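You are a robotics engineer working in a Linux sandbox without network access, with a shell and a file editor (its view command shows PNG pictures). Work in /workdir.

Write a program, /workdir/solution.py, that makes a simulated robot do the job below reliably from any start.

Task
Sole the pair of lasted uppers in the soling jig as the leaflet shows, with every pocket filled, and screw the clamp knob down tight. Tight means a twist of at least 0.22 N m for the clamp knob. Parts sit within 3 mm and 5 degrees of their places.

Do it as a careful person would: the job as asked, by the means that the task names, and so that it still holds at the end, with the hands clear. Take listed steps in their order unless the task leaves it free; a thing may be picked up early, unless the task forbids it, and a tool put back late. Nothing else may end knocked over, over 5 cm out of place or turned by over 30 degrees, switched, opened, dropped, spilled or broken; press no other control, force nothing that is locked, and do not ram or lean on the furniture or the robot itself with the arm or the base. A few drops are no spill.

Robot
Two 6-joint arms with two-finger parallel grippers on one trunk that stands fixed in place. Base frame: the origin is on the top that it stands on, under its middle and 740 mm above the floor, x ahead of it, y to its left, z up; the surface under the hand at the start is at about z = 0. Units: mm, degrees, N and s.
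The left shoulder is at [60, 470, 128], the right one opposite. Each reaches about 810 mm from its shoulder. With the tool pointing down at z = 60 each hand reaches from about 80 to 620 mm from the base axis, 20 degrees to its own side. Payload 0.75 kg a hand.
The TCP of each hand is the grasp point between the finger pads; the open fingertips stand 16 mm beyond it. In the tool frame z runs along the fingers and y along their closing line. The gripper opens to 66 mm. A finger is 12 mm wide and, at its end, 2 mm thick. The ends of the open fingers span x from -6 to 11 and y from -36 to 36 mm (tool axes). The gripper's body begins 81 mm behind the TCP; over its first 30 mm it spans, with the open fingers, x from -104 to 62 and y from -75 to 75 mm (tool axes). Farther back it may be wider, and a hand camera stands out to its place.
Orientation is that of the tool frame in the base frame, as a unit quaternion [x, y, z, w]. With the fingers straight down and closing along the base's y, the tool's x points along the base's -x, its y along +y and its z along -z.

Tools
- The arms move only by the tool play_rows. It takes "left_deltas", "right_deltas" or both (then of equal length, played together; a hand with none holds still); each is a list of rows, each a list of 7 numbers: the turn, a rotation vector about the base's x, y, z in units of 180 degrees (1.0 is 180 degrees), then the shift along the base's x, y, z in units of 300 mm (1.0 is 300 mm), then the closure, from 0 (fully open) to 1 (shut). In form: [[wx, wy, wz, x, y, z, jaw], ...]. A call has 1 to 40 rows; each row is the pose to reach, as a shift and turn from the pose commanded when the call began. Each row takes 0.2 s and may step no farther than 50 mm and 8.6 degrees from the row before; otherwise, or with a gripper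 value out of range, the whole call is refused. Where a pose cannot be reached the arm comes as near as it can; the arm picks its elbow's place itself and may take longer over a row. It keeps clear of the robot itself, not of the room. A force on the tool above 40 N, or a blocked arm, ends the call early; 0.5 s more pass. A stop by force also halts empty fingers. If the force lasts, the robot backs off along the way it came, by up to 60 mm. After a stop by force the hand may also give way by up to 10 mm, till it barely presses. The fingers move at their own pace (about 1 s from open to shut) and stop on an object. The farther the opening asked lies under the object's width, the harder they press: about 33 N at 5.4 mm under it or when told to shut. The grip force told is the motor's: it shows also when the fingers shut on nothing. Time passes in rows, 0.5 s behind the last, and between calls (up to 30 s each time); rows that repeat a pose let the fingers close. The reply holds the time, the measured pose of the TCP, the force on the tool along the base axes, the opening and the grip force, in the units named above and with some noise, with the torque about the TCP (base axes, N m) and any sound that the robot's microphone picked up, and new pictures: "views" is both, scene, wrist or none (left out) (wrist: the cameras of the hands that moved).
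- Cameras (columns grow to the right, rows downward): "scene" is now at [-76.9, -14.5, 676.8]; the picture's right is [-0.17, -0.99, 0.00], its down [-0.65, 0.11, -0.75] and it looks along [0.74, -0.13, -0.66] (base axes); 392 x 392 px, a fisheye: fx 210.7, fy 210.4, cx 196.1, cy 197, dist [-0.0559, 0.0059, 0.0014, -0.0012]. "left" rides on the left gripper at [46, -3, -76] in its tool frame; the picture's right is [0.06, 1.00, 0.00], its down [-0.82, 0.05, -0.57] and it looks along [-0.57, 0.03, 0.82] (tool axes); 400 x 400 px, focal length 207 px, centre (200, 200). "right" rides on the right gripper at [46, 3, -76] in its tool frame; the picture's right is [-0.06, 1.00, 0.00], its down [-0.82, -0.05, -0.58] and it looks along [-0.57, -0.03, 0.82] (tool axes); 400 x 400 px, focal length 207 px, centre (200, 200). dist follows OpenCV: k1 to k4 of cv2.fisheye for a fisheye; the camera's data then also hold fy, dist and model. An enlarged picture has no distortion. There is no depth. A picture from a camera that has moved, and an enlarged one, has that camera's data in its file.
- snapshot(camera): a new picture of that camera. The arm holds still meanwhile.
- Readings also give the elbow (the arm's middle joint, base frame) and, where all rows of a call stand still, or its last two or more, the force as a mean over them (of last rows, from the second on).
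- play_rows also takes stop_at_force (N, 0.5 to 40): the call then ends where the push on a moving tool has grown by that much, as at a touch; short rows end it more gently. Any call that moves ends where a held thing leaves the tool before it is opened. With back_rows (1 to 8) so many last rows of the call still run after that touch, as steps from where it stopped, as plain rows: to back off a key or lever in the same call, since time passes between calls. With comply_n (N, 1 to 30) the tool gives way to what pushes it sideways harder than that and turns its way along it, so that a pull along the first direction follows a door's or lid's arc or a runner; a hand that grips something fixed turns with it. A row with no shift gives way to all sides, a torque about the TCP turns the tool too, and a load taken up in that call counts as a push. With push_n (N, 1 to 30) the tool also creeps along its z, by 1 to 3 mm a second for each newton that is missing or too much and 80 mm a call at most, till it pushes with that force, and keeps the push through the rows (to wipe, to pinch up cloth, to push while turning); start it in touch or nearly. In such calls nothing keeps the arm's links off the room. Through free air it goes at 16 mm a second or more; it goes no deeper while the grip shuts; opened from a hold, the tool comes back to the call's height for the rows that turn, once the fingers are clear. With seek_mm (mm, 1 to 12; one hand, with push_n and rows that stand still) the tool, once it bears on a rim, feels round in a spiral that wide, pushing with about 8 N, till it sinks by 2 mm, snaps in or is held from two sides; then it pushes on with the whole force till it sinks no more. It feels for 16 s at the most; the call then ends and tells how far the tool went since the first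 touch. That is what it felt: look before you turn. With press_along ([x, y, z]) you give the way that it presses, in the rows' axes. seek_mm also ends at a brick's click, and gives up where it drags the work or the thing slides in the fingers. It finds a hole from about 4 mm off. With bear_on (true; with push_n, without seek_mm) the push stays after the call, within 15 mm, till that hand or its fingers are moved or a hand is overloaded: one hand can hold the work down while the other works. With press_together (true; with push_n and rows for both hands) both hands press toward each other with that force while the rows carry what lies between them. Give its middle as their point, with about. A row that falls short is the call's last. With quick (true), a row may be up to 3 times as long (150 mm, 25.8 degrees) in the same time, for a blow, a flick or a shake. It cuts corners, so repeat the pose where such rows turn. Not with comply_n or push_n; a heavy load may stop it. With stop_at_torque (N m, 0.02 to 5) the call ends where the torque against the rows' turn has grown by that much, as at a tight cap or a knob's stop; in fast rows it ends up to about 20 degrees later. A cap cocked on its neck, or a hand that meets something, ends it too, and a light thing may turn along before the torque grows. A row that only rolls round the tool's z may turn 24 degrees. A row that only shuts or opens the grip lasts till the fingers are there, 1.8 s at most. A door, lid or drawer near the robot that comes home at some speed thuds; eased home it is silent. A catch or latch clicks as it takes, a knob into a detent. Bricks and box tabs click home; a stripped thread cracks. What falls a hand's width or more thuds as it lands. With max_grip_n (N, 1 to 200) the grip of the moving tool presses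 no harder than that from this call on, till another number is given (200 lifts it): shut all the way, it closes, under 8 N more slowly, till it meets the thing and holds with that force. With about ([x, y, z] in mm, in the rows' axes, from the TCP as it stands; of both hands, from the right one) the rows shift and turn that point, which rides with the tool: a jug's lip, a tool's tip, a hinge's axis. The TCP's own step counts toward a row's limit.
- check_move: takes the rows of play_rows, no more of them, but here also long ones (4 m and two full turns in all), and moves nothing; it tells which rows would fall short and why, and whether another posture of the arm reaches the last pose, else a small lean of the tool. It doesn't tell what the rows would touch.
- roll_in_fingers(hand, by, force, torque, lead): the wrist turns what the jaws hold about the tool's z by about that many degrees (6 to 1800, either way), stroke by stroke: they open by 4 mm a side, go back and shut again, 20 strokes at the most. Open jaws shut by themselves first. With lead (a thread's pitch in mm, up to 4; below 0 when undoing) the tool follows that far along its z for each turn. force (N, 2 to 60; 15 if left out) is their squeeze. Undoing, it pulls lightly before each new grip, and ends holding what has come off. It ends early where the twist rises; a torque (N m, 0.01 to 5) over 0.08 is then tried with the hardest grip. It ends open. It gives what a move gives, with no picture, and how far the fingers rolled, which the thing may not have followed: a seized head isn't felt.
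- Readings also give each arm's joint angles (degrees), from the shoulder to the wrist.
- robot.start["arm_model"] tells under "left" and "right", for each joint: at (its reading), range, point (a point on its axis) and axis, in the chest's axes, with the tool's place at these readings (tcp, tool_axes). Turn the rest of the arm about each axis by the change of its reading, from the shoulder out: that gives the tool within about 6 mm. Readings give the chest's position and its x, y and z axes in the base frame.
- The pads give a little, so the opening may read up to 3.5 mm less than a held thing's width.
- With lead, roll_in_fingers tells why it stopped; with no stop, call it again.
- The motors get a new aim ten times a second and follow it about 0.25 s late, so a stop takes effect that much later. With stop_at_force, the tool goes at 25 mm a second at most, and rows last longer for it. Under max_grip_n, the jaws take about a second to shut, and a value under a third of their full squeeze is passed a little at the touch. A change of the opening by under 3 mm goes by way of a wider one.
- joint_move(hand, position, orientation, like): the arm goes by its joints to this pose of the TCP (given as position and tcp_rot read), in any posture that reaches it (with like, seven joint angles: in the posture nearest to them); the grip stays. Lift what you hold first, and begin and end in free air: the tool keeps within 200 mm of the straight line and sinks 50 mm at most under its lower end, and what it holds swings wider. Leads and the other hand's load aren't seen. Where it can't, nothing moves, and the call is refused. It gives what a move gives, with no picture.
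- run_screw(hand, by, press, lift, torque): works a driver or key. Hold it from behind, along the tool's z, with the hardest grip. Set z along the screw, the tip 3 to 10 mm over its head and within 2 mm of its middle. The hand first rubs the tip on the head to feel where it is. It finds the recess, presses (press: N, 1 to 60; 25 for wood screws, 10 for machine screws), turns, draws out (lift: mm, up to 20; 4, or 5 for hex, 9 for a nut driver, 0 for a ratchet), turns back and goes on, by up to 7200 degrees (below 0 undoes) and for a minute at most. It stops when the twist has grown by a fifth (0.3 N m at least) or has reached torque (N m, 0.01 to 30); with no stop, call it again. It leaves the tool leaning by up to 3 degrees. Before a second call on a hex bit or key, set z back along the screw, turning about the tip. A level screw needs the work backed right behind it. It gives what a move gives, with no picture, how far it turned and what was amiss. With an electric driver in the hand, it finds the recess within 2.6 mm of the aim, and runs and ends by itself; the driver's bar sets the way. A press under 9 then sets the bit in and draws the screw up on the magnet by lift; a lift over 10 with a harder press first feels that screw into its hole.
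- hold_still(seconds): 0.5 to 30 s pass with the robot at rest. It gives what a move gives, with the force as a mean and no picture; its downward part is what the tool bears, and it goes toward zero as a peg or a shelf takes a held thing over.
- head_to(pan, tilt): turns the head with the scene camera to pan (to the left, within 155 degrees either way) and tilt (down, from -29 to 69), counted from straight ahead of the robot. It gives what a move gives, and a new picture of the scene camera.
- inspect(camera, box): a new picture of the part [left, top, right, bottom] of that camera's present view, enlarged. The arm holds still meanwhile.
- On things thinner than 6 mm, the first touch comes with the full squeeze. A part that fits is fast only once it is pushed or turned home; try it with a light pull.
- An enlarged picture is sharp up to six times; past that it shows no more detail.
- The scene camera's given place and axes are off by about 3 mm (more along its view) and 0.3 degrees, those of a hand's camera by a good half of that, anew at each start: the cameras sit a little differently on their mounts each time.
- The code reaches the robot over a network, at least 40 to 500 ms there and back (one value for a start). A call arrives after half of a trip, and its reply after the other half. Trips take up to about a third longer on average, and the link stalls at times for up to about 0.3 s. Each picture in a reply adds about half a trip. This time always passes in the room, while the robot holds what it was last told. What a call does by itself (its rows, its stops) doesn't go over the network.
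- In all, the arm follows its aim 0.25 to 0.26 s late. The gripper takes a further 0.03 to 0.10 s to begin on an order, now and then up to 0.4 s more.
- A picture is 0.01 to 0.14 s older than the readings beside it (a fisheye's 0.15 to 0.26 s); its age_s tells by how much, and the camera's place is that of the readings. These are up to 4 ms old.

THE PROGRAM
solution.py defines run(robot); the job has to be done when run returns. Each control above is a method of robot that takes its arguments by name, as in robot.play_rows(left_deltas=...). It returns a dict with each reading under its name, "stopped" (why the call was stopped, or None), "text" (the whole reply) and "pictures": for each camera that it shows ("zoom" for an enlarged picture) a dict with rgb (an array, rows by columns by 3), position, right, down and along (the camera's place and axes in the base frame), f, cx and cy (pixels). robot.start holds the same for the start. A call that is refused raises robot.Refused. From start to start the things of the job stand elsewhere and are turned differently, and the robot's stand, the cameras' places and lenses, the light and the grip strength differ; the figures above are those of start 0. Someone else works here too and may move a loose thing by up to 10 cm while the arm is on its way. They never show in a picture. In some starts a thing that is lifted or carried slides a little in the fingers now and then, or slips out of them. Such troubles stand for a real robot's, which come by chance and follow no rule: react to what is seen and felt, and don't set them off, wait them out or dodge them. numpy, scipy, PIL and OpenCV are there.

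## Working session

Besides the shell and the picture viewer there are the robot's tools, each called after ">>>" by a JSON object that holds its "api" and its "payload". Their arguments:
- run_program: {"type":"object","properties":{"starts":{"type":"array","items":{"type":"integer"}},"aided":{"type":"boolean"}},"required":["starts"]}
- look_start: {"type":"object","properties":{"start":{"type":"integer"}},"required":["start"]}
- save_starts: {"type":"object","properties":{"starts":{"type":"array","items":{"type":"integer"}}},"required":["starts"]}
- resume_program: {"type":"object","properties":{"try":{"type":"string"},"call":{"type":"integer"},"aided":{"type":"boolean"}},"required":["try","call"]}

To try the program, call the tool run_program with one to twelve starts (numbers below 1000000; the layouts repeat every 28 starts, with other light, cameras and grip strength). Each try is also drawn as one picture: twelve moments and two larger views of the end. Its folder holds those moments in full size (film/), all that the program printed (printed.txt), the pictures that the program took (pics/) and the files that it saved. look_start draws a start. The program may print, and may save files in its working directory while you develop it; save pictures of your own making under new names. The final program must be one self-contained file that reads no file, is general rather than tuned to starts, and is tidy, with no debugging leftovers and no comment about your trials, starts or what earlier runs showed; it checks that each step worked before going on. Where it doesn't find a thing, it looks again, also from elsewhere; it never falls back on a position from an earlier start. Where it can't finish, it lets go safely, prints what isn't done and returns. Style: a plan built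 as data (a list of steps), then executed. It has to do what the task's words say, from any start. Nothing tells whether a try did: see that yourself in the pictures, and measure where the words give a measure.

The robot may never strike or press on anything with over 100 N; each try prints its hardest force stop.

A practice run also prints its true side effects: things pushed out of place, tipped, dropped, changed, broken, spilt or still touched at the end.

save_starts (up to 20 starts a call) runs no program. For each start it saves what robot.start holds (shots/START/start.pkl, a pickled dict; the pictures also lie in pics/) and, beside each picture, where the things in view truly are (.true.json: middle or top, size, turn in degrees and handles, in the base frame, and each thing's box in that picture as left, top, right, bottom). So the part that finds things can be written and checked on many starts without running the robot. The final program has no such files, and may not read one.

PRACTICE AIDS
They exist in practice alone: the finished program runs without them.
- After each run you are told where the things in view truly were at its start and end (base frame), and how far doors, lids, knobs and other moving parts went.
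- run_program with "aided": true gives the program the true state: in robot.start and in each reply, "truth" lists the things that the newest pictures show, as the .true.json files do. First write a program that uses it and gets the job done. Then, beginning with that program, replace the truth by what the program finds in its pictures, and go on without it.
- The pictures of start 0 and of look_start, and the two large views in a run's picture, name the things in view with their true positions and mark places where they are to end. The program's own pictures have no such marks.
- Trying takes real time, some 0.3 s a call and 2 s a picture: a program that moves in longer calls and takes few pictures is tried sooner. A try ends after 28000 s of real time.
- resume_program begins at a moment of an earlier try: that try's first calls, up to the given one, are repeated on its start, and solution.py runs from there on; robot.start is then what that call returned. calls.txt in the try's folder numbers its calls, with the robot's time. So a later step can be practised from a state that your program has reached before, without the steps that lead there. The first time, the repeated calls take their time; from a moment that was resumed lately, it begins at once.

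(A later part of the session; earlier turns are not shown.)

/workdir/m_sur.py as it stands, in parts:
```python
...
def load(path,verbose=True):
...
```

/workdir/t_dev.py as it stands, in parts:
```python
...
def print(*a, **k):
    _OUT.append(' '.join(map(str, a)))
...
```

```bash
cd /workdir && cat src/e_scene.py; cat t_dev.py S.py L.py
```

```text
# ---------------------------------------------------------------- where things are

class Thing:
    """Something in the scene. It rides on its parent (an arm or another thing), or lies on the table."""

    def __init__(self, belief, name, kind):
        self.belief, self.name, self.kind = belief, name, kind
        self.parent, self.known, self.done, self.width = None, False, False, 0.0

    def put(self, T, spread, parent=None, pivot=np.eye(4)):
        """Take it to be at T in its parent's frame, give or take the spread about the pivot."""
        self.parent, self.known, self.before, self.after = parent, True, T @ pivot, inv(pivot)
        self.belief.reset(self.name, spread)

    def local(self, values=None):
        return self.before @ twist((values or self.belief)[self.name]) @ self.after

    def pose(self, values=None):
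        return self.local(values) if self.parent is None else self.parent.pose(values) @ self.local(values)

    def lineage(self):
        return [self] + (self.parent.lineage() if isinstance(self.parent, Thing) else [])

    def loosen(self, spread):
        self.belief.loosen(self.name, spread)


def lying(across, yaw):
    """The spread of something that lies flat."""
    return [across, across, 0.1, 0.05, 0.05, yaw]


def free(along, about):
    return [along] * 3 + [about] * 3


class Ground:
    """The height of everything on the table, and the same widened by several margins."""

    CORNER, SIZE = np.array([-200, -850]), np.array([1100, 1700])
    MARGINS = (0, 1, 2, 3, 4, 6, 8, 11, 15)

    def __init__(self, blocks):
        level = np.zeros(self.SIZE, np.uint8)
        for outline, height in sorted(blocks, key=lambda block: block[1]):
            corners = np.round((outline - self.CORNER)[:, ::-1] * 8).astype(np.int32)
            cv2.fillPoly(level, [corners], int(np.clip(height, 0, 255)), shift=3)
        levels = [level]
        for step in np.diff(self.MARGINS):
            shape = cv2.MORPH_RECT if len(levels) == 2 else cv2.MORPH_ELLIPSE
            levels.append(cv2.dilate(levels[-1], cv2.getStructuringElement(shape, (2 * step + 1,) * 2)))
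        self.levels = np.dstack(levels)

    def room(self, points):
        """The widest margin that all these points keep; -1 if one of them strikes something."""
        i, j = np.clip(np.round(points[:, :2] - self.CORNER).astype(int), 0, self.SIZE - 1).T
        clear = np.all(self.levels[i, j] <= np.minimum(points[:, 2:], 254), 0).sum()
        return self.MARGINS[clear - 1] if clear else -1


class Overhead:
    """Pictures from one place, laid on the table's plane, in tints relative to the table's own."""

    STEP, CORNER, SIZE = 2.0, np.array([-60, -680]), (440, 680)

    def __init__(self, views, cameras, screens):
        self.eye = cameras[0][:3, 3]
        points = at_height(self.CORNER + self.STEP * np.indices(self.SIZE).reshape(2, -1).T, 0)
        rgb, inside = np.zeros((*self.SIZE, 3), np.float32), np.zeros(self.SIZE)
        for view, camera in zip(views, cameras):
            pixels = view.pixels(carry(inv(camera), points)).reshape(*self.SIZE, 2)
            depth = np.minimum(pixels, view.size - 1 - pixels).min(2)
            better = depth > inside
            rgb[better], inside[better] = view.colours(pixels)[better], depth[better]
        valid = (inside > 0).astype(np.uint8)
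        for points in screens:
            cv2.fillConvexPoly(valid, cv2.convexHull(self.cells(points)[:, ::-1].astype(np.int32)), 0)
        table = np.median(rgb[valid > 0], 0)
        tint = np.log((np.where(valid[..., None], rgb, table) + 8) / (table + 8))
        red, blue = tint[..., 0] - tint[..., 1], tint[..., 2] - tint[..., 1]
        self.hue, self.saturation = np.degrees(np.arctan2(blue, red)), np.hypot(red, blue)
        level = tint.mean(2)
        around = cv2.medianBlur(np.clip(128 + 100 * level, 0, 255).astype(np.uint8), 61) / 100 - 1.28
        self.brightness = level - np.clip(around, -0.3, 0.3)
        slope = np.hypot(*np.gradient(cv2.GaussianBlur(level, (0, 0), 0.8)))
        self.relief = cv2.erode(cv2.dilate(slope, np.ones((7, 7))), np.ones((13, 13)))

    def cells(self, points):
        """Where points in the room show in the grid."""
        below = self.eye[:2] + (points[:, :2] - self.eye[:2]) * self.eye[2] / np.maximum(self.eye[2] - points[:, 2:], 20)
        return (below - self.CORNER) / self.STEP

    def places(self, kind, count):
        """The likeliest (x, y, yaw) for the patch of a kind's colour."""
        colour, (outline, height) = kind.colour, kind.patch
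        mask = (self.brightness > colour.brightness[0]) & (self.brightness < colour.brightness[1]) & (self.relief >= colour.relief)
        if colour.hue is None:
            mask &= self.saturation < colour.saturation
        else:
            mask &= (self.saturation > colour.saturation) & (np.abs(wrap(self.hue - colour.hue)) < 20)
        nearer = 1 - height / self.eye[2]
        outline = (outline - kind.middle[:2]) / nearer / self.STEP
        half = int(norm(outline).max()) + 9
        yaws = [0] if kind.turns == ANY_TURN else range(0, 180, 12)
        answers = []
        for yaw in yaws:
            inner = np.zeros((2 * half + 1,) * 2, np.float32)
            cv2.fillPoly(inner, [np.round(outline @ turn('z', -yaw)[:2, :2] + half)[:, ::-1].astype(np.int32)], 1)
            ring = cv2.dilate(inner, np.ones((15, 15))) - cv2.dilate(inner, np.ones((7, 7)))
            answers.append(cv2.filter2D(mask.astype(np.float32), -1, inner / inner.sum() - ring / ring.sum()))
        best, which = np.max(answers, 0), np.argmax(answers, 0)
        found = []
        while len(found) < count and best.max() > 0.12:
            i, j = np.unravel_index(best.argmax(), best.shape)
            xy = self.eye[:2] + (self.CORNER + self.STEP * np.array([i, j]) - self.eye[:2]) * nearer
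            if abs(xy[1]) < np.interp(xy[0], [0, 60, 150, 220], [380, 380, 540, 640]) and norm(xy) > 55:
                found.append((*xy, yaws[which[i, j]]))
            cv2.circle(best, (int(j), int(i)), int(0.8 * (half - 9)) + 5, 0, -1)
        return found


def fisheye_pixels(picture, points):
    lens = np.array([[picture['f'], 0, picture['cx']], [0, picture['fy'], picture['cy']], [0, 0, 1.0]])
    seen = carry(inv(View(picture).given), points)[None]
    return cv2.fisheye.projectPoints(seen, np.zeros(3), np.zeros(3), lens, np.array(picture['dist'], float))[0][0]


def in_sight(view, camera, thing):
    seen = carry(inv(camera) @ thing.pose(), thing.kind.shapes[0].points)
    pixels = view.pixels(seen)
    return np.any((seen[:, 2] > 20) & np.all((pixels > -30) & (pixels < view.size + 30), 1))


def merit(fit):
    return np.dot(fit.scores, fit.counts) / max(sum(fit.counts), 1)


class Scene:
    """The jig, the leaflet and the parts, as the cameras find them."""

    WALL = 320.0

    def __init__(self, robot, belief, kinds):
        self.robot, self.belief = robot, belief
        self.jig, self.leaflet = Thing(belief, 'jig', JIG), Thing(belief, 'leaflet', LEAFLET)
        self.parts = [Thing(belief, f'{kind.name} {number}', kind) for number, kind in enumerate(kinds)]
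        belief.reset('head', [3, 3, 4, 0.3, 0.3, 0.3])

    def things(self):
        return [thing for thing in [self.jig, self.leaflet] + self.parts if thing.known]

    def loose(self, kind=None):
        return [part for part in self.parts if not part.done and kind in (None, part.kind)]

    def ground(self, without=None):
        blocks = [(circle(52), 20), (circle(36), 255), (rectangle(400, 1700, self.jig.pose()[0, 3] + self.WALL + 200), 255)]
        for y in (-470, 470):
            blocks += [(circle(116, 16, 60, y), 22), (circle(80, 16, 60, y), 170)]
        for thing in self.things():
            if thing is not without:
                T = thing.pose()
                blocks += [(carry(T, at_height(outline, 0))[:, :2], T[2, 3] + height + 0.3) for outline, height in thing.kind.blocks]
        return Ground(blocks)

    # from the head

    def tiles(self):
        """Enlarged pictures of the whole table."""
        picture = self.robot.head_to(pan=0, tilt=60)['pictures']['scene']
        views = []
        for x in (170, 520):
            for y in (-370, 0, 370):
                corners = fisheye_pixels(picture, at_height(rectangle(370, 390, x, y), 0))
                middle, half = (corners.min(0) + corners.max(0)) / 2, np.ptp(corners, axis=0).max() / 2
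                box = [int(v) for v in (*(middle - half), *(middle + half))]
                views.append(View(self.robot.inspect(camera='scene', box=box)['pictures']['zoom']))
        return views

    @staticmethod
    def head_camera(view, values):
        return view.given @ twist(values['head'])

    def match(self, kind, views, camera_of, start, spread, search=0, reaches=(6, 3, 2)):
        """Lay a kind on the edges near a flat pose: the pose found, and the fit."""
        backs = [inv(camera_of(view, self.belief)) for view in views]

        def layout_of(x):
            T = start @ flat(x[0], x[1], 0, x[2])
            return [(view, shape, back @ T, True) for view, back in zip(views, backs) for shape in kind.shapes]

        x, information = np.zeros(3), prior(spread)
        if search:
            x, _ = coarse_fit(layout_of, x, information + prior(1e3, 1e3, 0.1), search)
        fit = Fit(layout_of, x, information, reaches)
        return start @ flat(fit.x[0], fit.x[1], 0, fit.x[2]), fit

    def settle_in(self, thing, T, views, camera_of, groups):
        """Enter a thing that was found at T into the belief."""
        thing.put(T, lying(20, 10))
        self.belief.accept(self.belief.fit(groups + [thing.name], lambda values: [
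            (view, shape, inv(camera_of(view, values)) @ thing.pose(values), True)
            for view in views for shape in thing.kind.shapes], (2,)))
        thing.loosen(lying(0.6, 0.2 if thing is self.jig else 1.5))

    def find_fixtures(self, views):
        def best(thing, views, starts, spread, search):
            found = [self.match(thing.kind, views, self.head_camera, start, spread, search, (10, 5, 3, 2)) for start in starts]
            T, fit = max(found, key=lambda pair: np.dot(pair[1].scores, pair[1].counts))
            if merit(fit) < 0.45:
                raise Trouble(f'the {thing.name} was not found')
            self.settle_in(thing, T, views, self.head_camera, [])

        best(self.jig, views[4:5], [flat(370, 0, 0, yaw) for yaw in range(-12, 13, 4)], [80, 80, 8], 120)
        behind = [self.jig.pose() @ shift(x, y) for x in (130, 142, 160) for y in range(-120, 121, 15)]
        best(self.leaflet, views[3:], behind, [30, 60, 4], 0)

    def find_parts(self, views, camera_of, groups, wanted):
        """Look for these parts on the table, the tall ones first; those that are not seen become unknown."""
        cameras = [camera_of(view, self.belief) for view in views]
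        for part in wanted:
            part.known = False
        for batch in ([part for part in wanted if (part.kind.height > 50) == tall] for tall in (True, False)):
            screens = [carry(thing.pose(), np.vstack([shape.points for shape in thing.kind.shapes]))
                       for thing in self.things() if thing is not self.jig]
            overhead, sightings = Overhead(views, cameras, screens), []
            for kind in {part.kind.name: part.kind for part in batch}.values():
                for x, y, yaw in overhead.places(kind, sum(part.kind.colour == kind.colour for part in batch) + 2):
                    sightings.append((*self.sighting(kind, x, y, yaw, views, cameras, camera_of), kind))
            for score, T, view, kind in sorted(sightings, key=lambda sighting: -sighting[0]):
                taken = [carry(part.pose(), part.kind.middle) for part in self.parts if part.known]
                missing = [part for part in batch if part.kind is kind and not part.known]
                if score > 0.5 and missing and all(norm(carry(T, kind.middle) - other) > 12 for other in taken):
                    self.settle_in(missing[0], T, [view], camera_of, groups)

    def sighting(self, kind, x, y, yaw, views, cameras, camera_of):
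        """How well a kind fits round a patch of its colour, its pose there, and the view that shows it."""
        centred = [np.abs(view.pixels(carry(inv(camera), [[x, y, kind.patch[1]]]))[0] - view.size / 2).max()
                   for view, camera in zip(views, cameras)]
        view = views[np.argmin(centred)]
        back = shift(*-kind.middle)
        extra = range(0, 360, 24) if kind.height > 50 else HALF_TURN if len(kind.turns) == 1 else (0,)
        found = [self.match(kind, [view], camera_of, flat(x, y, 0, yaw + e) @ back, [8, 8, 12], 10) for e in extra]
        T, _ = max(found, key=lambda pair: merit(pair[1]))
        found += [self.match(kind, [view], camera_of, T @ offset, [8, 8, 12])
                  for offset in (shift(), shift(x=-4), shift(x=4), shift(y=-3), shift(y=3))]
        T, fit = max(found, key=lambda pair: merit(pair[1]))
        return merit(fit), T, view

    # from a hand

    def look(self, arm, view, focus, search=0, guesses=({},), reaches=(8, 4, 2), near=130):
        """Fit the things in focus, their neighbours and the fingers to a picture of the hand's camera.

        The fit has a score and a count of edge samples for each thing.
        """
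        camera = arm.camera()
        others = [thing for thing in self.things() if thing not in focus and in_sight(view, camera, thing)]
        centre = arm.pose()[:2, 3]
        tracked = focus + [thing for thing in others if thing is self.jig or
                           thing is not self.leaflet and norm(thing.pose()[:2, 3] - centre) < near]
        covers = [thing for thing in others if thing not in tracked]
        fingers = [(FINGERS[side], shift(y=side * arm.gap / 2)) for side in (-1, 1)]

        def layout_from(values):
            back, hand = inv(arm.camera(values)), inv(arm.mount(values))
            return ([(view, shape, T, thing in tracked) for thing in tracked + covers
                     for T in [back @ thing.pose(values)] for shape in thing.kind.shapes]
                    + [(view, shape, hand @ T, False) for shape, T in fingers])

        names = list(dict.fromkeys(member.name for thing in tracked for member in thing.lineage()))
        fit = self.belief.fit(arm.groups + names, layout_from, reaches, search, guesses)
        owners = np.array([number for number, thing in enumerate(tracked) for _ in thing.kind.shapes])
        counts, hits = (np.bincount(owners, weights) for weights in (fit.counts, np.multiply(fit.counts, fit.scores)))
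        fit.count, fit.score = dict(zip(tracked, counts)), dict(zip(tracked, hits / np.maximum(counts, 1)))
        return fit
import pickle, time, traceback, copy, builtins
_OUT = []
def print(*a, **k):
    _OUT.append(' '.join(map(str, a)))
np.set_printoptions(precision=2, suppress=True, linewidth=200)
LOG, STATE, _look, _run, _tiles = [], dict(step='prep', n=0), Scene.look, run, Scene.tiles
def _draw(fit, view, text):
    im = cv2.resize(np.clip(view.rgb[..., ::-1], 0, 255).astype(np.uint8), None, fx=1.5, fy=1.5, interpolation=cv2.INTER_CUBIC)
    for e, (f, w) in zip(fit.edges, fit.picks):
        for u, k in zip(e.pixels, w):
            cv2.circle(im, tuple(np.round(((u + .5) * 1.5 - .5) * 16).astype(int)), 14, (0, 255, 0) if k > .4 else (0, 0, 255), -1, cv2.LINE_AA, 4)
    cv2.putText(im, text, (3, 14), 0, .5, (0, 255, 255))
    return im
def look(self, arm, view, focus, *a, **k):
    fit = _look(self, arm, view, focus, *a, **k); STATE['n'] += 1; n = STATE['n']
    txt = ' '.join(f'{t.name[-11:]}:{fit.score[t]:.2f}/{fit.count[t]:.0f}' for t in focus)
    d = untwist(inv(arm.pose()) @ arm.pose(fit.values))
    if VERBOSE: print(f'  L{n} {txt} sur {fit.surprise:.1f} arm {d[:3].round(1)} own {(fit.values[focus[0].name] - self.belief[focus[0].name]).round(1)}')
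    cv2.imwrite(f'L{n:03d}.jpg', _draw(fit, view, f'{n} {STATE["step"]} {txt}'))
    LOG.append(dict(n=n, step=STATE['step'], view={**view.__dict__, 'rgb': view.rgb.astype(np.uint8)}, cam=arm.camera(fit.values), tool=arm.pose(fit.values), gap=arm.gap, side=arm.side, joints=arm.joints,
                    focus=[t.name for t in focus], things={t.name: (t.kind.name, t.pose(fit.values)) for t in self.things()}))
    return fit
def tiles(self):
    v = _tiles(self); LOG.append(dict(n=-1, tiles=[{**t.__dict__, 'rgb': t.rgb.astype(np.uint8)} for t in v])); return v
Scene.look, Scene.tiles = look, tiles
def _wrap(cls, name, after):
    old = getattr(cls, name)
    def new(self, *a, **k):
        r = old(self, *a, **k); after(self, r, *a, **k); return r
    setattr(cls, name, new)
_wrap(Arm, 'set_gap', lambda s, r, g: print(f'  gap {g:.1f} -> {s.gap} {s.grip}N z {s.pose()[2,3]:.1f} F {s.force}'))
_wrap(Job, 'choose', lambda s, r, step, *a: print(f'  choice {r[0].name} {r[0].pose()[:2,3].round()} {r[1].arm.side} cost {r[1].cost:.1f} w {r[1].grasp.width:.0f} lean {np.degrees(np.arccos(min(1,-r[1].grasp.tool[2,2]))):.0f}', 'RELAY' if r[2] is not None else ''))
class Counting:
    def __init__(s, r): s.r, s.start, s.Refused, s.calls, s.clock = r, r.start, r.Refused, 0, 0
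    def __getattr__(s, name):
        def f(**k):
            rep = getattr(s.r, name)(**k); s.calls += 1; s.clock = rep.get('clock', s.clock)
            for key in rep:
                if 'sound' in key or 'hear' in key: print('  SOUND', rep[key])
            if rep.get('stopped'): print('  STOP', name, rep['stopped'])
            return rep
        return f
STOP, TOURS, RESUME, MOVES, VERBOSE = None, (), None, False, True
def _go(s, r, goal, step=25.0, **k):
    if MOVES and step <= 8: print('    go', step, (s.pose()[:3, 3] - goal[:3, 3]).round(1), untwist(s.pose() @ inv(goal))[3:].round(1))
_wrap(Arm, 'go', _go)
def dump(job):
    nm = lambda p: None if p is None else getattr(p, 'name', None) or p.side
    return dict(belief=job.belief.__dict__, calls=job.robot.calls, placed={k: v.name for k, v in job.placed.items()},
                arms=[{k: v for k, v in a.__dict__.items() if k not in ('robot', 'belief', 'reply')} for a in job.arms],
                things={t.name: {**{k: v for k, v in t.__dict__.items() if k not in ('belief', 'kind')}, 'parent': nm(t.parent)} for t in [job.scene.jig, job.scene.leaflet] + job.scene.parts})
def restore(robot, d):
    init = Arm.__init__
    def fake(self, robot, side, belief): self.__dict__.update(d['arms'][side == 'right']); self.robot, self.belief = robot, belief
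    Arm.__init__ = fake; job = Job(robot); Arm.__init__ = init
    job.belief.__dict__.update(d['belief']); T = {t.name: t for t in [job.scene.jig, job.scene.leaflet] + job.scene.parts}; T.update({a.side: a for a in job.arms})
    for n, v in d['things'].items(): T[n].__dict__.update(v); T[n].parent = T.get(v['parent'])
    job.placed = {k: T[v] for k, v in d['placed'].items()}
    return job
def tour(job, step):
    part = job.placed[step.name]; STATE['step'] = 'tour ' + step.name; ground = job.scene.ground()
    for side in ('left', 'right'):
        arm = job.arms[side == 'right']; sign = SIDES[side]; arm.closure = 0.0; n = 0
        c = carry(job.scene.jig.pose(), [-10, 50 * sign, part.pose()[2, 3] + part.kind.height / 2])
        for yaw, lean, bearing, dist in ((0, 5, 0, 200), (90, 10, -90, 200), (-90, 25, -90, 210), (170, 10, -30, 200), (-140, 30, -40, 220), (40, 35, -50, 210), (-40, 20, -40, 190), (130, 25, -60, 220)):
            R = turn('z', sign * bearing) @ turn('y', -lean) @ turn('z', sign * (yaw - bearing)) @ DOWN
            for extra in (0, 30, 60):
                T = shift(*(c - (dist + extra) * carry(R, [-0.12, 0, 0.99]) - carry(R, arm.mount()[:3, 3]))) @ R
                if arm.slack(arm.solve(T)) < 0 or ground.room(carry(shift(z=-10) @ T, hand_points(FULL_GAP))) < 11: continue
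                try: job.travel(arm, T); job.observe(arm, [job.scene.jig], least=0.0)
                except Trouble as e: print(e)
                break
def _step(name):
    old = getattr(Job, name)
    def new(self, step):
        STATE['step'] = step.name; print(f'== {step.name} call {self.robot.calls} t {self.robot.clock:.0f}')
        pickle.dump(dump(self), open(f'state_{self.robot.calls}.pkl', 'wb'))
        if step.name == STOP: raise SystemExit
        r = old(self, step)
        if step.name in TOURS: tour(self, step)
        return r
    setattr(Job, name, new)
for _n in {s.action for s in PLAN}: _step(_n)
def run(robot):
    robot = Counting(robot); t0 = time.time()
    try:
        if RESUME:
            d = pickle.loads(__import__('base64').b64decode(RESUME)); robot.calls = d['calls']; job = restore(robot, d)
            if 'EXPERIMENT' in globals(): EXPERIMENT(job)
            else:
                for step in PLAN:
                    if step.name not in job.placed and not job.carry_out(step): break
                job.clear_hands()
        else: _run(robot)
    except SystemExit: pass
    except Exception: print('CRASH', traceback.format_exc())
    print('END calls', robot.calls, 't', robot.clock, 'real', round(time.time() - t0))
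    pickle.dump(LOG, open('log.pkl', 'wb')); open('out.txt', 'w').write('\n'.join(_OUT) + '\n')
    builtins.print('\n'.join(l[-300:] for l in _OUT if not l.startswith((' ', '==')))[-700:])
import sys,glob,re
# S.py run: one line per step
for f in sorted(glob.glob(f'/workdir/runs/{sys.argv[1]}*/out.txt')):
    print(f.split('/')[-2]); cur=''
    for l in open(f):
        l=l.rstrip()
        if l.startswith('=='):
            if cur and (len(sys.argv)<3 or re.search(sys.argv[2],cur)): print(cur)
            cur=re.sub(r' call (\d+) t .*',r' c\1',l[3:]).replace('left','L').replace('right','R')
        elif 'choice' in l: cur+=' '+re.sub(r'.*\] (.)\w+ cost (\S+) w (\d+) lean (\d+)',r'\1 \2 w\3 l\4',l)
        elif l.startswith('   miss'): cur+=' |'+re.sub(r'\s+',' ',l[8:l.index('proud')+10])
        elif l.startswith('   rests'): cur+=' R'+re.sub(r'\s+',' ',l[9:])
        elif l.startswith('  L'): m=re.match(r'  L(\d+)',l); last=m.group(1)
        elif not l.startswith(('  gap','   tw','   stroke','  STOP','   stop')): cur+=f' !!L{last} '+l[-60:]
    print(cur)
import sys,glob,subprocess
# L.py run n n n ... [cols]: sheet of look pictures
import cv2,numpy as np
d=glob.glob(f'/workdir/runs/{sys.argv[1]}*')[0]; ns=[]
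for a in sys.argv[2:]:
    ns+=list(range(int(a.split('-')[0]),int(a.split('-')[-1])+1))
ims=[cv2.imread(f'{d}/L{n:03d}.jpg') for n in ns]; ims=[i for i in ims if i is not None]; cols=3 if len(ims)<=6 else 4
S=600 if cols==3 else 450; ims=[cv2.resize(i,(S,S),interpolation=cv2.INTER_AREA) for i in ims]
cols=min(cols,len(ims))
while len(ims)%cols: ims.append(np.zeros_like(ims[0]))
cv2.imwrite('/tmp/m.png',np.vstack([np.hstack(ims[i:i+cols]) for i in range(0,len(ims),cols)]))
```

```bash
cd /workdir && ls runs/021_start10 | head -30 && sed -n 1,60p runs/021_start10/out.txt && python L.py 021_start10 23-28
```

```text
L001.jpg
L002.jpg
L003.jpg
L004.jpg
L005.jpg
L006.jpg
L007.jpg
L008.jpg
L009.jpg
L010.jpg
L011.jpg
L012.jpg
L013.jpg
L014.jpg
L015.jpg
L016.jpg
L017.jpg
L018.jpg
L019.jpg
L020.jpg
L021.jpg
L022.jpg
L023.jpg
L024.jpg
L025.jpg
L026.jpg
L027.jpg
L028.jpg
L029.jpg
L030.jpg
  L1 jig:0.90/352 sur 1.5 arm [ 1.8 -1.7  0.5] own [ 0.  0. -0. -0.  0. -0.]
  L2 jig:0.92/331 sur 2.6 arm [-2.3  1.6 -0.3] own [ 0.   0.  -0.  -0.  -0.  -0.1]
  L3 jig:0.91/357 sur 1.8 arm [ 1.1 -0.8  0.7] own [ 0.  0.  0.  0.  0. -0.]
  L4 jig:0.88/353 sur 2.3 arm [-0.1 -1.4 -0.5] own [ 0. -0. -0. -0.  0.  0.]
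  L5 jig:0.85/343 sur 1.9 arm [-1.3  0.   0.2] own [-0.  0.  0. -0. -0.  0.]
  L6 jig:0.85/376 sur 2.4 arm [ 11.2   4.2 -18.8] own [ 0.  -0.1 -0.   0.   0.   0. ]
  L7 jig:0.88/330 sur 6.9 arm [-1.   6.4 -2.1] own [ 0.   0.1 -0.   0.  -0.  -0. ]
  L8 jig:0.80/361 sur 7.5 arm [ 7.8 -1.2  1.6] own [-0.  0. -0. -0. -0. -0.]
  L9 jig:0.80/360 sur 3.7 arm [ 1.4 -1.6  0.1] own [-0.  0.  0. -0. -0. -0.]
  L10 jig:0.77/350 sur 7.0 arm [ 4.4  2.3 -0.9] own [ 0.   0.  -0.   0.   0.   0.1]
== left outsole call 30 t 76
  choice left outsole 0 [339. 162.] left cost 2.7 w 56 lean 6 
  L11 t outsole 0:0.81/351 sur 3.4 arm [-2.6 -1.2  0.5] own [-1.6  0.9  0.   0.  -0.   0. ]
  L12 t outsole 0:0.81/430 sur 0.7 arm [ 0.   0.  -0.1] own [ 0.3 -0.1 -0.   0.  -0.  -0.1]
  gap 0.0 -> 56.3 20.3N z 18.0 F [-2.33  2.8   4.33]
  STOP play_rows stopped in row 4 (left hand): the held thing left the tool; the commanded pose is now the measured one
left outsole: the move was stopped: stopped in row 4 (left hand): the held thing left the tool; the commanded pose is now the measured one
  gap 8.0 -> 7.9 0.1N z 41.6 F [ 0.61 -0.72 -0.08]
== left outsole call 49 t 102
  choice left outsole 0 [338. 163.] left cost 2.7 w 56 lean 6 
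  L13 t outsole 0:0.80/363 sur 1.4 arm [-0.3 -0.2  0.3] own [-0.8  0.3  0.   0.  -0.  -0. ]
  L14 t outsole 0:0.82/434 sur 1.0 arm [-0.   0.1 -0.2] own [ 0.3 -0.  -0.1  0.  -0.  -0.2]
  gap 0.0 -> 56.4 20.0N z 19.4 F [-0.16 -0.12  6.52]
  L15 t outsole 0:0.87/461 jig:0.87/85 sur 2.2 arm [-0.1  0.5  0. ] own [ 1.4 -0.1  0.4 -1.6 -1.4 -0. ]
  L16 t outsole 0:0.86/456 jig:0.93/93 sur 0.8 arm [-0.   0.1 -0. ] own [ 0.3 -0.   0.  -0.6 -0.3 -0. ]
  L17 t outsole 0:0.84/464 jig:0.92/132 sur 3.7 arm [-0.1  0.2 -0.2] own [-0.5 -0.   0.2 -0.2 -2.3 -0.1]
   miss [ 0.4 -0.7  1.9 -0.6 -2.3 -0. ] proud 5.3 [-6.5  7.1  9.4]
  L18 t outsole 0:0.84/464 jig:0.93/119 sur 1.1 arm [0.1 0.  0.1] own [ 0.2 -0.   0.1 -0.2 -0.4 -0. ]
  L19 t outsole 0:0.84/468 jig:0.90/143 sur 3.3 arm [-0.  -0.1  0. ] own [-0.4 -0.   0.3 -0.2 -2.2 -0.1]
   miss [ 0.2 -0.7  1.8 -0.2 -2.2 -0.2] proud 4.9 [-4.9  7.   7.5]
  L20 t outsole 0:0.84/468 jig:0.94/121 sur 0.9 arm [ 0.1 -0.1  0. ] own [ 0.2  0.   0.1  0.  -0.3 -0. ]
  L21 t outsole 0:0.83/473 jig:0.94/129 sur 4.3 arm [ 0.   0.2 -0.1] own [-0.6 -0.   0.2  0.  -2.8 -0.1]
   miss [ 2.  -1.1  2.5 -1.  -2.6  0.1] proud 6.4 [-1.6  2.4 10.3]
  L22 t outsole 0:0.84/474 jig:0.92/121 sur 2.1 arm [ 0.  -0.2  0.3] own [ 0.2  0.   0.1 -0.1 -0.4 -0. ]
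  L23 t outsole 0:0.82/477 jig:0.95/155 sur 2.0 arm [-0.2  0.1 -0.2] own [-0.  -0.   0.1  0.1 -0.7 -0. ]
   miss [-1.3  0.2  1.7 -0.5 -0.6  0.6] proud 2.7 [ 1.8 -2.9  9.7]
  gap 61.1 -> 61.5 0.1N z 31.4 F [ 1.37 -2.36  5.35]
  L24 t outsole 0:0.77/429 sur 2.3 arm [-0.3  0.1  0. ] own [-0.5  0.7  0.1  0.2 -1.1  0.1]
   rests [-0.5  0.7  0.1  0.2 -1.1  0.1]
== right outsole call 77 t 163
  choice right outsole 1 [ 288. -210.] right cost 2.7 w 56 lean 6 
  L25 t outsole 1:0.85/333 sur 2.5 arm [0.7 0.1 1.1] own [-2.2  5.7  0.1  0.  -0.  -0.3]
  L26 t outsole 1:0.83/434 sur 1.1 arm [-0.2  0.2  0.1] own [-0.4  0.7  0.   0.  -0.   0. ]
  STOP play_rows stopped in row 4 (right hand): the force on the tool passed its limit at 48 N (the readings are from after the stop); the commanded pose is now the measured one
right outsole: the move was stopped: stopped in row 4 (right hand): the force on the tool passed its limit at 48 N (the readings are from after the stop); the commanded pose is now the measured one
== right outsole call 93 t 184
  choice right outsole 1 [ 288. -212.] right cost 2.7 w 56 lean 6 
  L27 t outsole 1:0.85/332 sur 1.4 arm [0.2 0.2 0.1] own [-1.9  4.1  0.   0.  -0.  -0.3]
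  L28 t outsole 1:0.84/435 sur 1.5 arm [-0.1  0.2  0.4] own [-0.8  0.7  0.1  0.  -0.  -0. ]
  STOP play_rows stopped in row 4 (right hand): the force on the tool passed its limit at 40 N (the readings are from after the stop); the commanded pose is now the measured one
right outsole: the move was stopped: stopped in row 4 (right hand): the force on the tool passed its limit at 40 N (the readings are from after the stop); the commanded pose is now the measured one
== right outsole call 110 t 212
  choice right outsole 1 [ 288. -212.] right cost 2.7 w 56 lean 6 
  L29 t outsole 1:0.84/328 sur 1.4 arm [0.2 0.1 0.2] own [-1.7  3.5  0.   0.  -0.  -0.4]
  L30 t outsole 1:0.84/433 sur 1.2 arm [ 0.   0.1 -0.1] own [-0.6  0.8 -0.   0.  -0.   0. ]
  STOP play_rows stopped in row 4 (right hand): the force on the tool passed its limit at 49 N (the readings are from after the stop); the commanded pose is now the measured one
right outsole: the move was stopped: stopped in row 4 (right hand): the force on the tool passed its limit at 49 N (the readings are from after the stop); the commanded pose is now the measured one
== right outsole call 125 t 241
  choice right outsole 1 [ 289. -213.] right cost 2.7 w 56 lean 6 
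  L31 t outsole 1:0.84/336 sur 1.1 arm [0.1 0.1 0.1] own [-1.4  2.7  0.   0.  -0.  -0.4]
```

View /tmp/m.png

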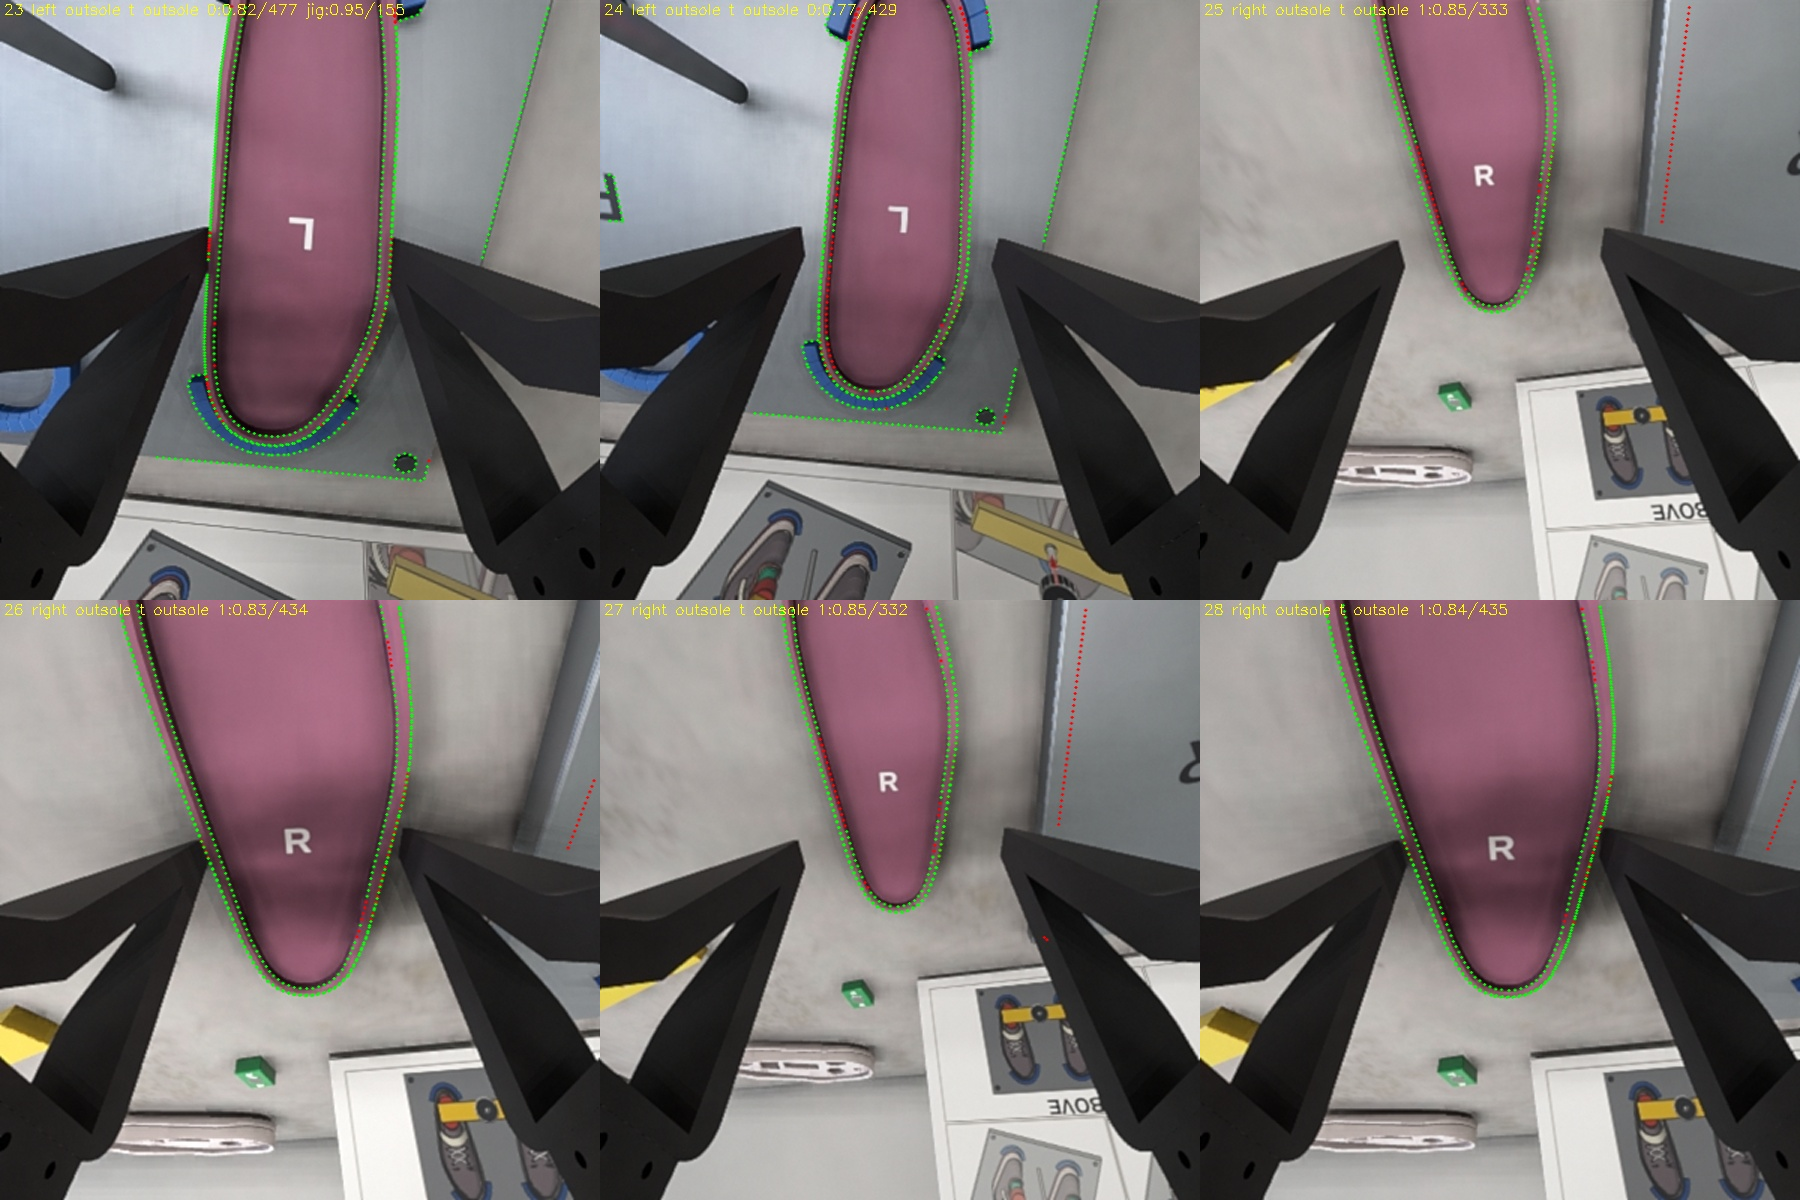

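```bash
cd /workdir && python L.py 021_start10 5-10; ls runs/021_start10/*.pkl; grep -n "" runs/021_start10/calls.txt | sed -n 76,86p | cut -c1-300
```

```text
runs/021_start10/log.pkl
runs/021_start10/state_110.pkl
runs/021_start10/state_125.pkl
runs/021_start10/state_140.pkl
runs/021_start10/state_157.pkl
runs/021_start10/state_30.pkl
runs/021_start10/state_49.pkl
runs/021_start10/state_77.pkl
runs/021_start10/state_93.pkl
76:76 163.1 s play_rows
77:77 163.2 s snapshot
78:78 169.5 s play_rows
79:79 173.1 s play_rows
80:80 173.2 s snapshot
81:81 174.7 s play_rows
82:82 174.7 s snapshot
83:83 176.5 s play_rows
84:84 178.1 s play_rows
85:85 178.9 s joint_move
86:86 182.6 s play_rows
```

View /tmp/m.png

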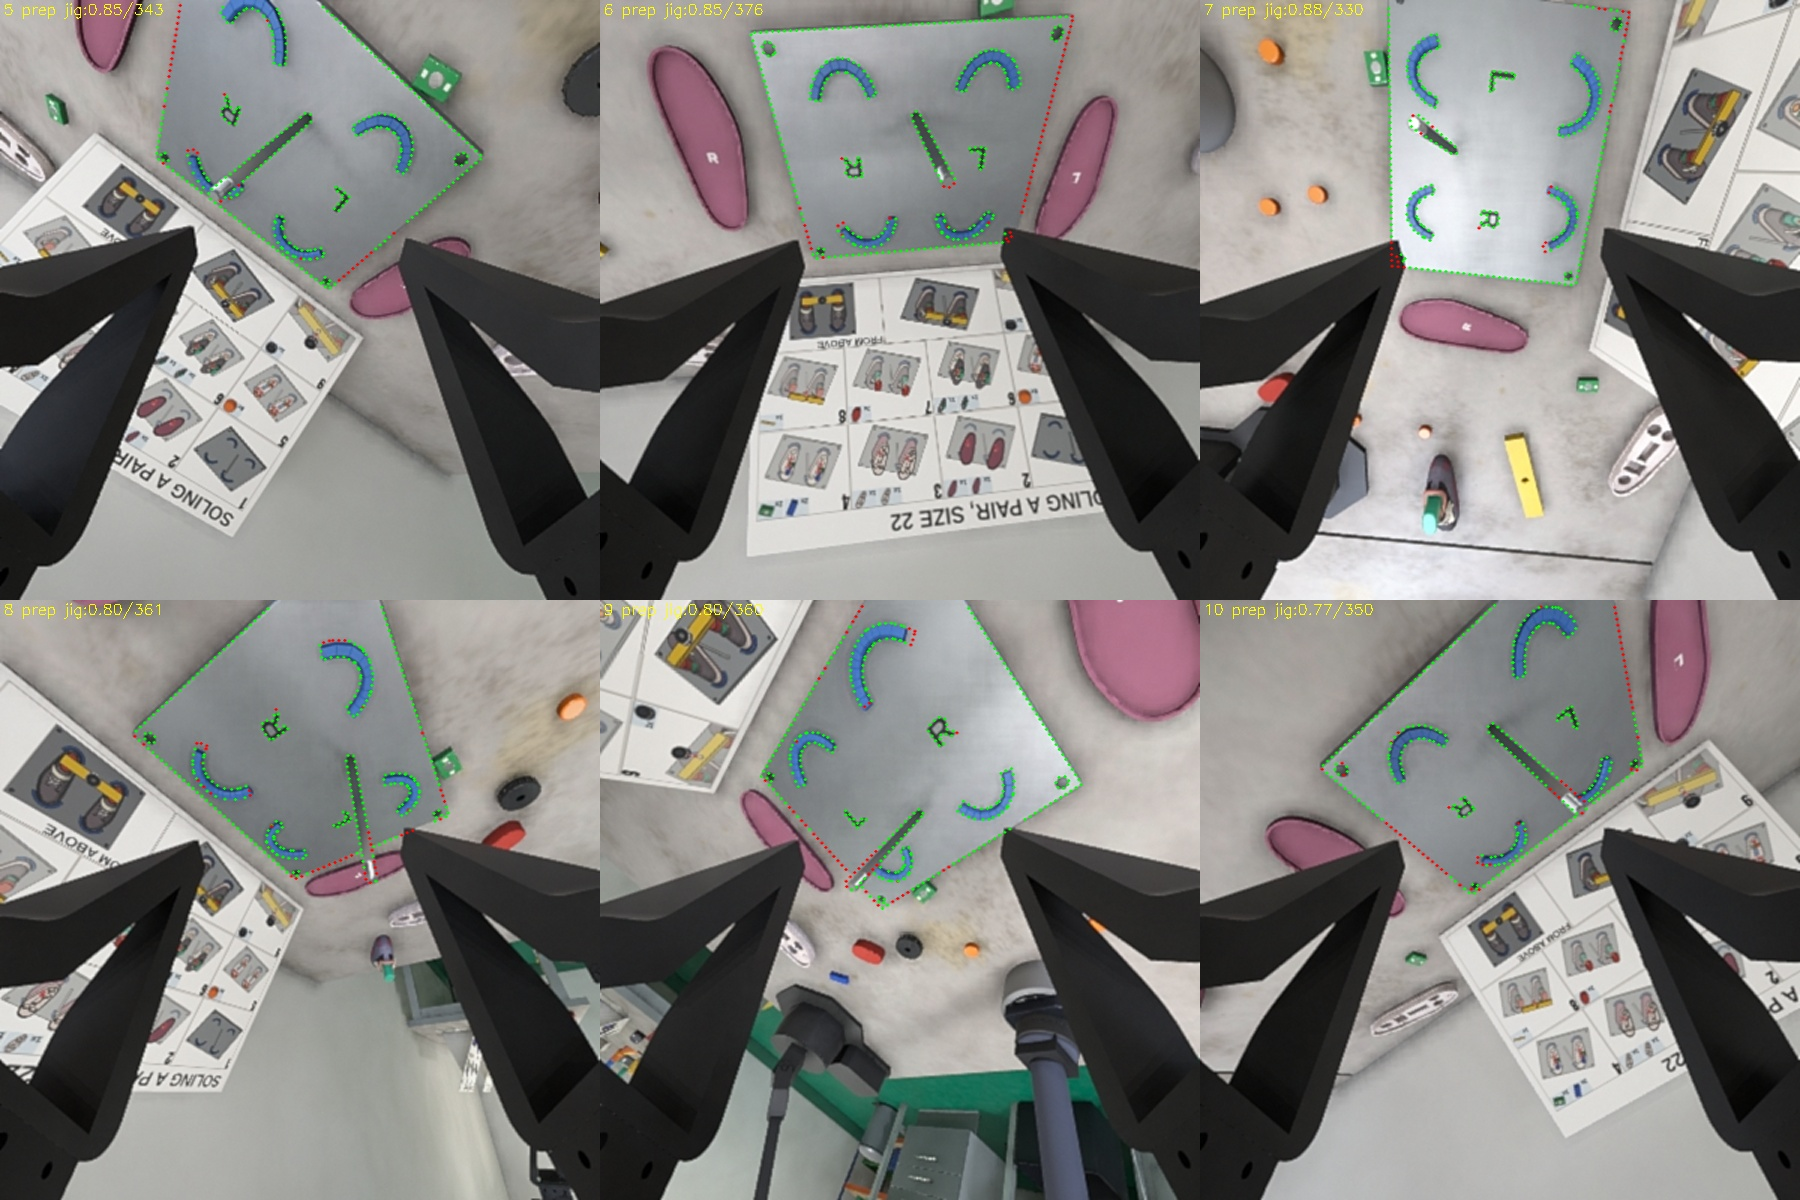

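```bash
cd /workdir && cat dev.py | head -60; cat > m_bel.py <<'E'
import pickle,glob,sys,numpy as np,re
np.set_printoptions(precision=1,suppress=True,linewidth=220)
for d in sorted(glob.glob(f'runs/{sys.argv[1]}*')):
    fs=sorted(glob.glob(d+'/state_*.pkl'),key=lambda f:int(re.findall(r'\d+',f)[-1]))
    if not fs: continue
    for f in (fs[0],):
        b=pickle.load(open(f,'rb'))['belief']
        for s in ('left','right'):
            print(d[5:],s[0],b['mean'][b['index'][s+' mount']],b['mean'][b['index'][s+' errors']])
E
python m_bel.py 021; grep -h "^  L[0-9]* jig" runs/021_*/out.txt | awk '{print $5}' | tr '\n' ' '
```

```text
import pickle,glob,json,sys,time
for f in sorted(glob.glob('/workdir/src/*.py')):
    exec(compile(open(f).read(),f,'exec'))
np.set_printoptions(precision=2,suppress=True,linewidth=200)
def draw(view,items,scale=2):
    im=cv2.resize(np.clip(view.rgb[...,::-1],0,255).astype(np.uint8),None,fx=scale,fy=scale,interpolation=cv2.INTER_CUBIC)
    for px,col in items:
        for u in px: cv2.circle(im,tuple(np.round(((u+.5)*scale-.5)*16).astype(int)),14,col,-1,cv2.LINE_AA,4)
    return im
def sheet(ims,cols,path='/tmp/m.png'):
    S=max(max(i.shape[:2]) for i in ims); o=[]
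    for i in ims:
        c=np.zeros((S,S,3),np.uint8); c[:i.shape[0],:i.shape[1]]=i; o.append(c)
    while len(o)%cols: o.append(np.zeros((S,S,3),np.uint8))
    cv2.imwrite(path,np.vstack([np.hstack(o[i:i+cols]) for i in range(0,len(o),cols)]))
def reading(l,h): return pose(l[h+'_position'],Rotation.from_quat(l[h+'_tcp_rot']).as_matrix())
def drawfit(fit,view,scale=2):
    it=[]
    for e,(f,w) in zip(fit.edges,fit.picks):
        if e.view is view and len(e): it+=[(e.pixels[w>0.4],(0,255,0)),(e.pixels[w<=0.4],(0,0,255))]
    return draw(view,it,scale)
def bundle(build,th,th0,ths,obs,reaches=(4,3,2,2),verbose=True,spacing=3.0):
    """build(th)->dict name->Shape. obs: dicts with x, info, layout(x,shapes)."""
    th=np.array(th,float); n=len(th); Pth=np.diag(1/np.square(ths))
    for reach in reaches:
        S=build(th); names={id(s):k for k,s in S.items()}
        dS=[build(th+0.01*e) for e in np.eye(n)]
        D={k:np.stack([(d[k].points-S[k].points)/0.01 for d in dS],2) for k in S}
        data=[]
        for o in obs:
            lo=lambda x:o['layout'](x,S); lay=lo(o['x']); E=edges_in(lay,spacing); tr=[l for l in lay if l[3]]
            Jx=np.einsum('nk,nkj->nj',np.vstack([e.normals for e in E]),linearise(lo,o['x'],E)); Jt=[]
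            for e,(v,s,T,_) in zip(E,tr):
                if not len(e): continue
                e.scan(reach+1)
                G=np.stack([(e.offsets(T,e.points+0.01*a)-e.offsets(T))/0.01 for a in np.eye(3)],1)
                if id(s) in names:
                    d=D[names[id(s)]]; dP=d[e.first]*(1-e.share[...,None])+d[e.second]*e.share[...,None]; Jt.append(np.einsum('nk,nkj->nj',G,dP))
                else: Jt.append(np.zeros((len(e),n)))
            E=[e for e in E if len(e)]
            if not E: continue
            data.append(dict(o=o,E=E,Jx=Jx,Jt=np.vstack(Jt),dx=np.zeros(len(o['x'])),cuts=np.cumsum([len(e) for e in E])[:-1],tw=np.concatenate([e.weights for e in E])))
        dt=np.zeros(n)
        for spread in np.geomspace(reach*0.6,max(0.7,reach*0.2),5):
            H=Pth.copy(); g=-Pth@(th-th0); 
            for d in data:
                off=d['Jx']@d['dx']+d['Jt']@dt
                pk=[e.choose(a,spread) for e,a in zip(d['E'],np.split(off,d['cuts']))]
                f,w=(np.concatenate(c) for c in zip(*pk)); d['res']=f-off; d['w']=w; w=w*d['tw']; o=d['o']
                o['edges'],o['picks']=d['E'],pk
                A=(d['Jx'].T*w)@d['Jx']+o['info']; B=(d['Jx'].T*w)@d['Jt']; a=(d['Jx'].T*w)@f-o['info']@o['x']
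                d['Ai']=np.linalg.inv(A); d['B']=B; d['a']=a
                H+=(d['Jt'].T*w)@d['Jt']-B.T@d['Ai']@B; g+=(d['Jt'].T*w)@f-B.T@d['Ai']@a
            dt=np.linalg.solve(H,g)
            for d in data: d['dx']=d['Ai']@(d['a']-d['B']@dt)
        th=th+dt
        for d in data: d['o']['x']=d['o']['x']+d['dx']; d['o']['score']=d['w'].mean()
        r=np.concatenate([d['res'] for d in data]); w=np.concatenate([d['w'] for d in data])
        if verbose: print('reach',reach,'rms',np.sqrt((w*r*r).sum()/w.sum()).round(3),'score',w.mean().round(3),'step',np.abs(dt).max().round(2),flush=True)
    return th,np.sqrt(np.diag(np.linalg.inv(H)))
021_start1 l [-1.   1.7 -1.6  0.2 -0.1 -0.2] [-0.5 -0.8  0.6  0.9  0.2  0.7  0.2 -2.7 -0.5 -0.2  0.2  0.   0.   0.  -0.2  0. ]
021_start1 r [ 0.1 -0.2 -0.5  0.1 -0.1  0.1] [ 0.5  0.4 -0.5 -1.6  1.8 -4.2  3.7  1.3 -0.7 -0.2 -0.1  0.  -0.  -0.  -0.  -0.1]
021_start10 l [ 0.1 -0.9  0.7 -0.2 -0.  -0.1] [  0.2  -0.8   0.5  -3.4   0.3   1.  -11.3  -6.1  -1.1   0.4   0.1  -0.    0.    0.    0.2  -0. ]
021_start10 r [-0.2 -5.6 16.8  0.8 -0.1 -0. ] [ 1.2  1.8 -0.3 -1.6 -1.1 -0.3 -8.2 -6.8 23.3 -0.5 -0.7  0.  -0.1  0.   1.   0.9]
021_start12 l [-0.3 -0.3  1.3  0.1  0.1 -0. ] [-0.5  0.6 -0.2 -0.1 -0.  -3.9  2.5 -2.8  0.8 -0.5  0.5  0.  -0.   0.  -0.  -0. ]
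021_start12 r [-1.4  1.1 -1.8  0.2  0.   0.1] [-1.1 -0.   0.2  1.4 -0.9  1.3 -1.6  2.5  1.  -0.2 -0.1 -0.  -0.   0.   0.1 -0.1]
021_start2 l [-1.3  0.1  2.6  0.3  0.  -0.1] [ 0.6  0.6 -0.2 -3.4 -0.2 -0.4 -4.1 -2.9  0.4 -0.2  0.2 -0.  -0.  -0.   0.2 -0.1]
021_start2 r [ 0.2  2.2 -0.7 -0.1  0.   0.2] [ 0.8  0.  -0.  -2.3 -0.6 -4.1 -3.1  4.4 -0.1 -0.2 -0.   0.   0.  -0.   0.  -0.1]
021_start3 l [-1.5  0.2 -1.  -0.1  0.1 -0.1] [-0.1  0.5 -0.2 -0.1 -0.1  4.3  5.7  6.   1.8 -0.   0.2  0.  -0.  -0.   0.4 -0.2]
021_start3 r [ 0.2 -1.5  0.1 -0.1  0.1  0. ] [-0.2 -0.1  0.2 -0.7 -2.  -1.8 -0.3  9.8 -0.5 -0.2 -0.1 -0.  -0.   0.   0.  -0. ]
021_start4 l [-1.   1.4  1.7  0.3 -0.  -0.1] [-1.4 -0.  -0.1  3.6 -0.2  1.5 -4.2  2.   1.4 -0.2 -0.   0.1  0.   0.   0.   0. ]
021_start4 r [-1.3  1.  -3.4  0.1  0.2  0.1] [ 1.4 -0.1  0.1 -4.4 -0.6 -5.8 -2.2  4.5  0.7 -0.2  0.   0.1 -0.   0.   0.2 -0. ]
021_start6 l [-1.3  0.6 -2.5  0.1  0.  -0.1] [-0.1  0.5 -0.7 -0.6  1.4  1.8 -2.4 -2.8  1.4  0.2  0.4  0.  -0.  -0.   0.4 -0.3]
021_start6 r [ 0.2 -1.2 -0.1  0.   0.1  0.1] [-1.7 -0.8  0.4  4.8  0.3  2.1 -2.3 -3.2  1.   0.2  0.4 -0.1  0.   0.   0.1 -0.1]
021_start7 l [-2.1 -0.8  2.  -0.4 -0.   0.1] [ 0.7 -0.3  0.4 -3.   1.1  2.4 -2.4 -3.1 -0.1  0.3 -0.3 -0.   0.  -0.   0.  -0.2]
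021_start7 r [-1.4 -1.  -0.2  0.1 -0.1  0.2] [ 0.   0.  -0.2  0.6 -0.   3.6 -5.1  1.   0.4 -0.1  0.   0.  -0.  -0.   0.1 -0.2]
021_start8 l [ 0.8 -0.2  1.7  0.2 -0.  -0.2] [ -0.3   0.5  -0.4   0.5  -1.9  -6.2 -10.8   2.    1.1  -0.2   0.    0.   -0.   -0.    0.1  -0. ]
021_start8 r [0.1 0.8 0.3 0.  0.  0.1] [-0.1 -0.1 -0.1 -0.  -1.   1.3 -5.9  2.  -0.6  0.1  0.4 -0.  -0.  -0.  -0.  -0.1]
021_start9 l [-0.7 -1.5  5.3 -0.1  0.  -0.1] [ 0.6 -0.8  0.6 -2.  -1.3  0.8 -6.2 -3.9 -0.3 -0.   0.2 -0.   0.   0.  -0.1 -0. ]
021_start9 r [ 1.2 -1.9  1.9 -0.  -0.3 -0.1] [ 0.3 -0.  -0.1 -0.1  0.6 -3.3 -0.4 -0.4 -0.5 -0.2 -0.1  0.  -0.  -0.  -0.  -0.2]
arm arm arm arm arm arm arm arm arm arm arm arm arm arm arm arm arm arm arm arm arm arm arm arm arm arm arm arm arm arm arm arm arm arm arm arm arm arm arm arm arm arm arm arm arm arm arm arm arm arm arm arm arm arm arm arm arm arm arm arm arm arm arm arm arm arm arm arm arm arm arm arm arm arm arm arm arm arm arm arm arm arm arm arm arm arm arm arm arm arm arm arm arm arm arm arm arm arm arm arm 
```

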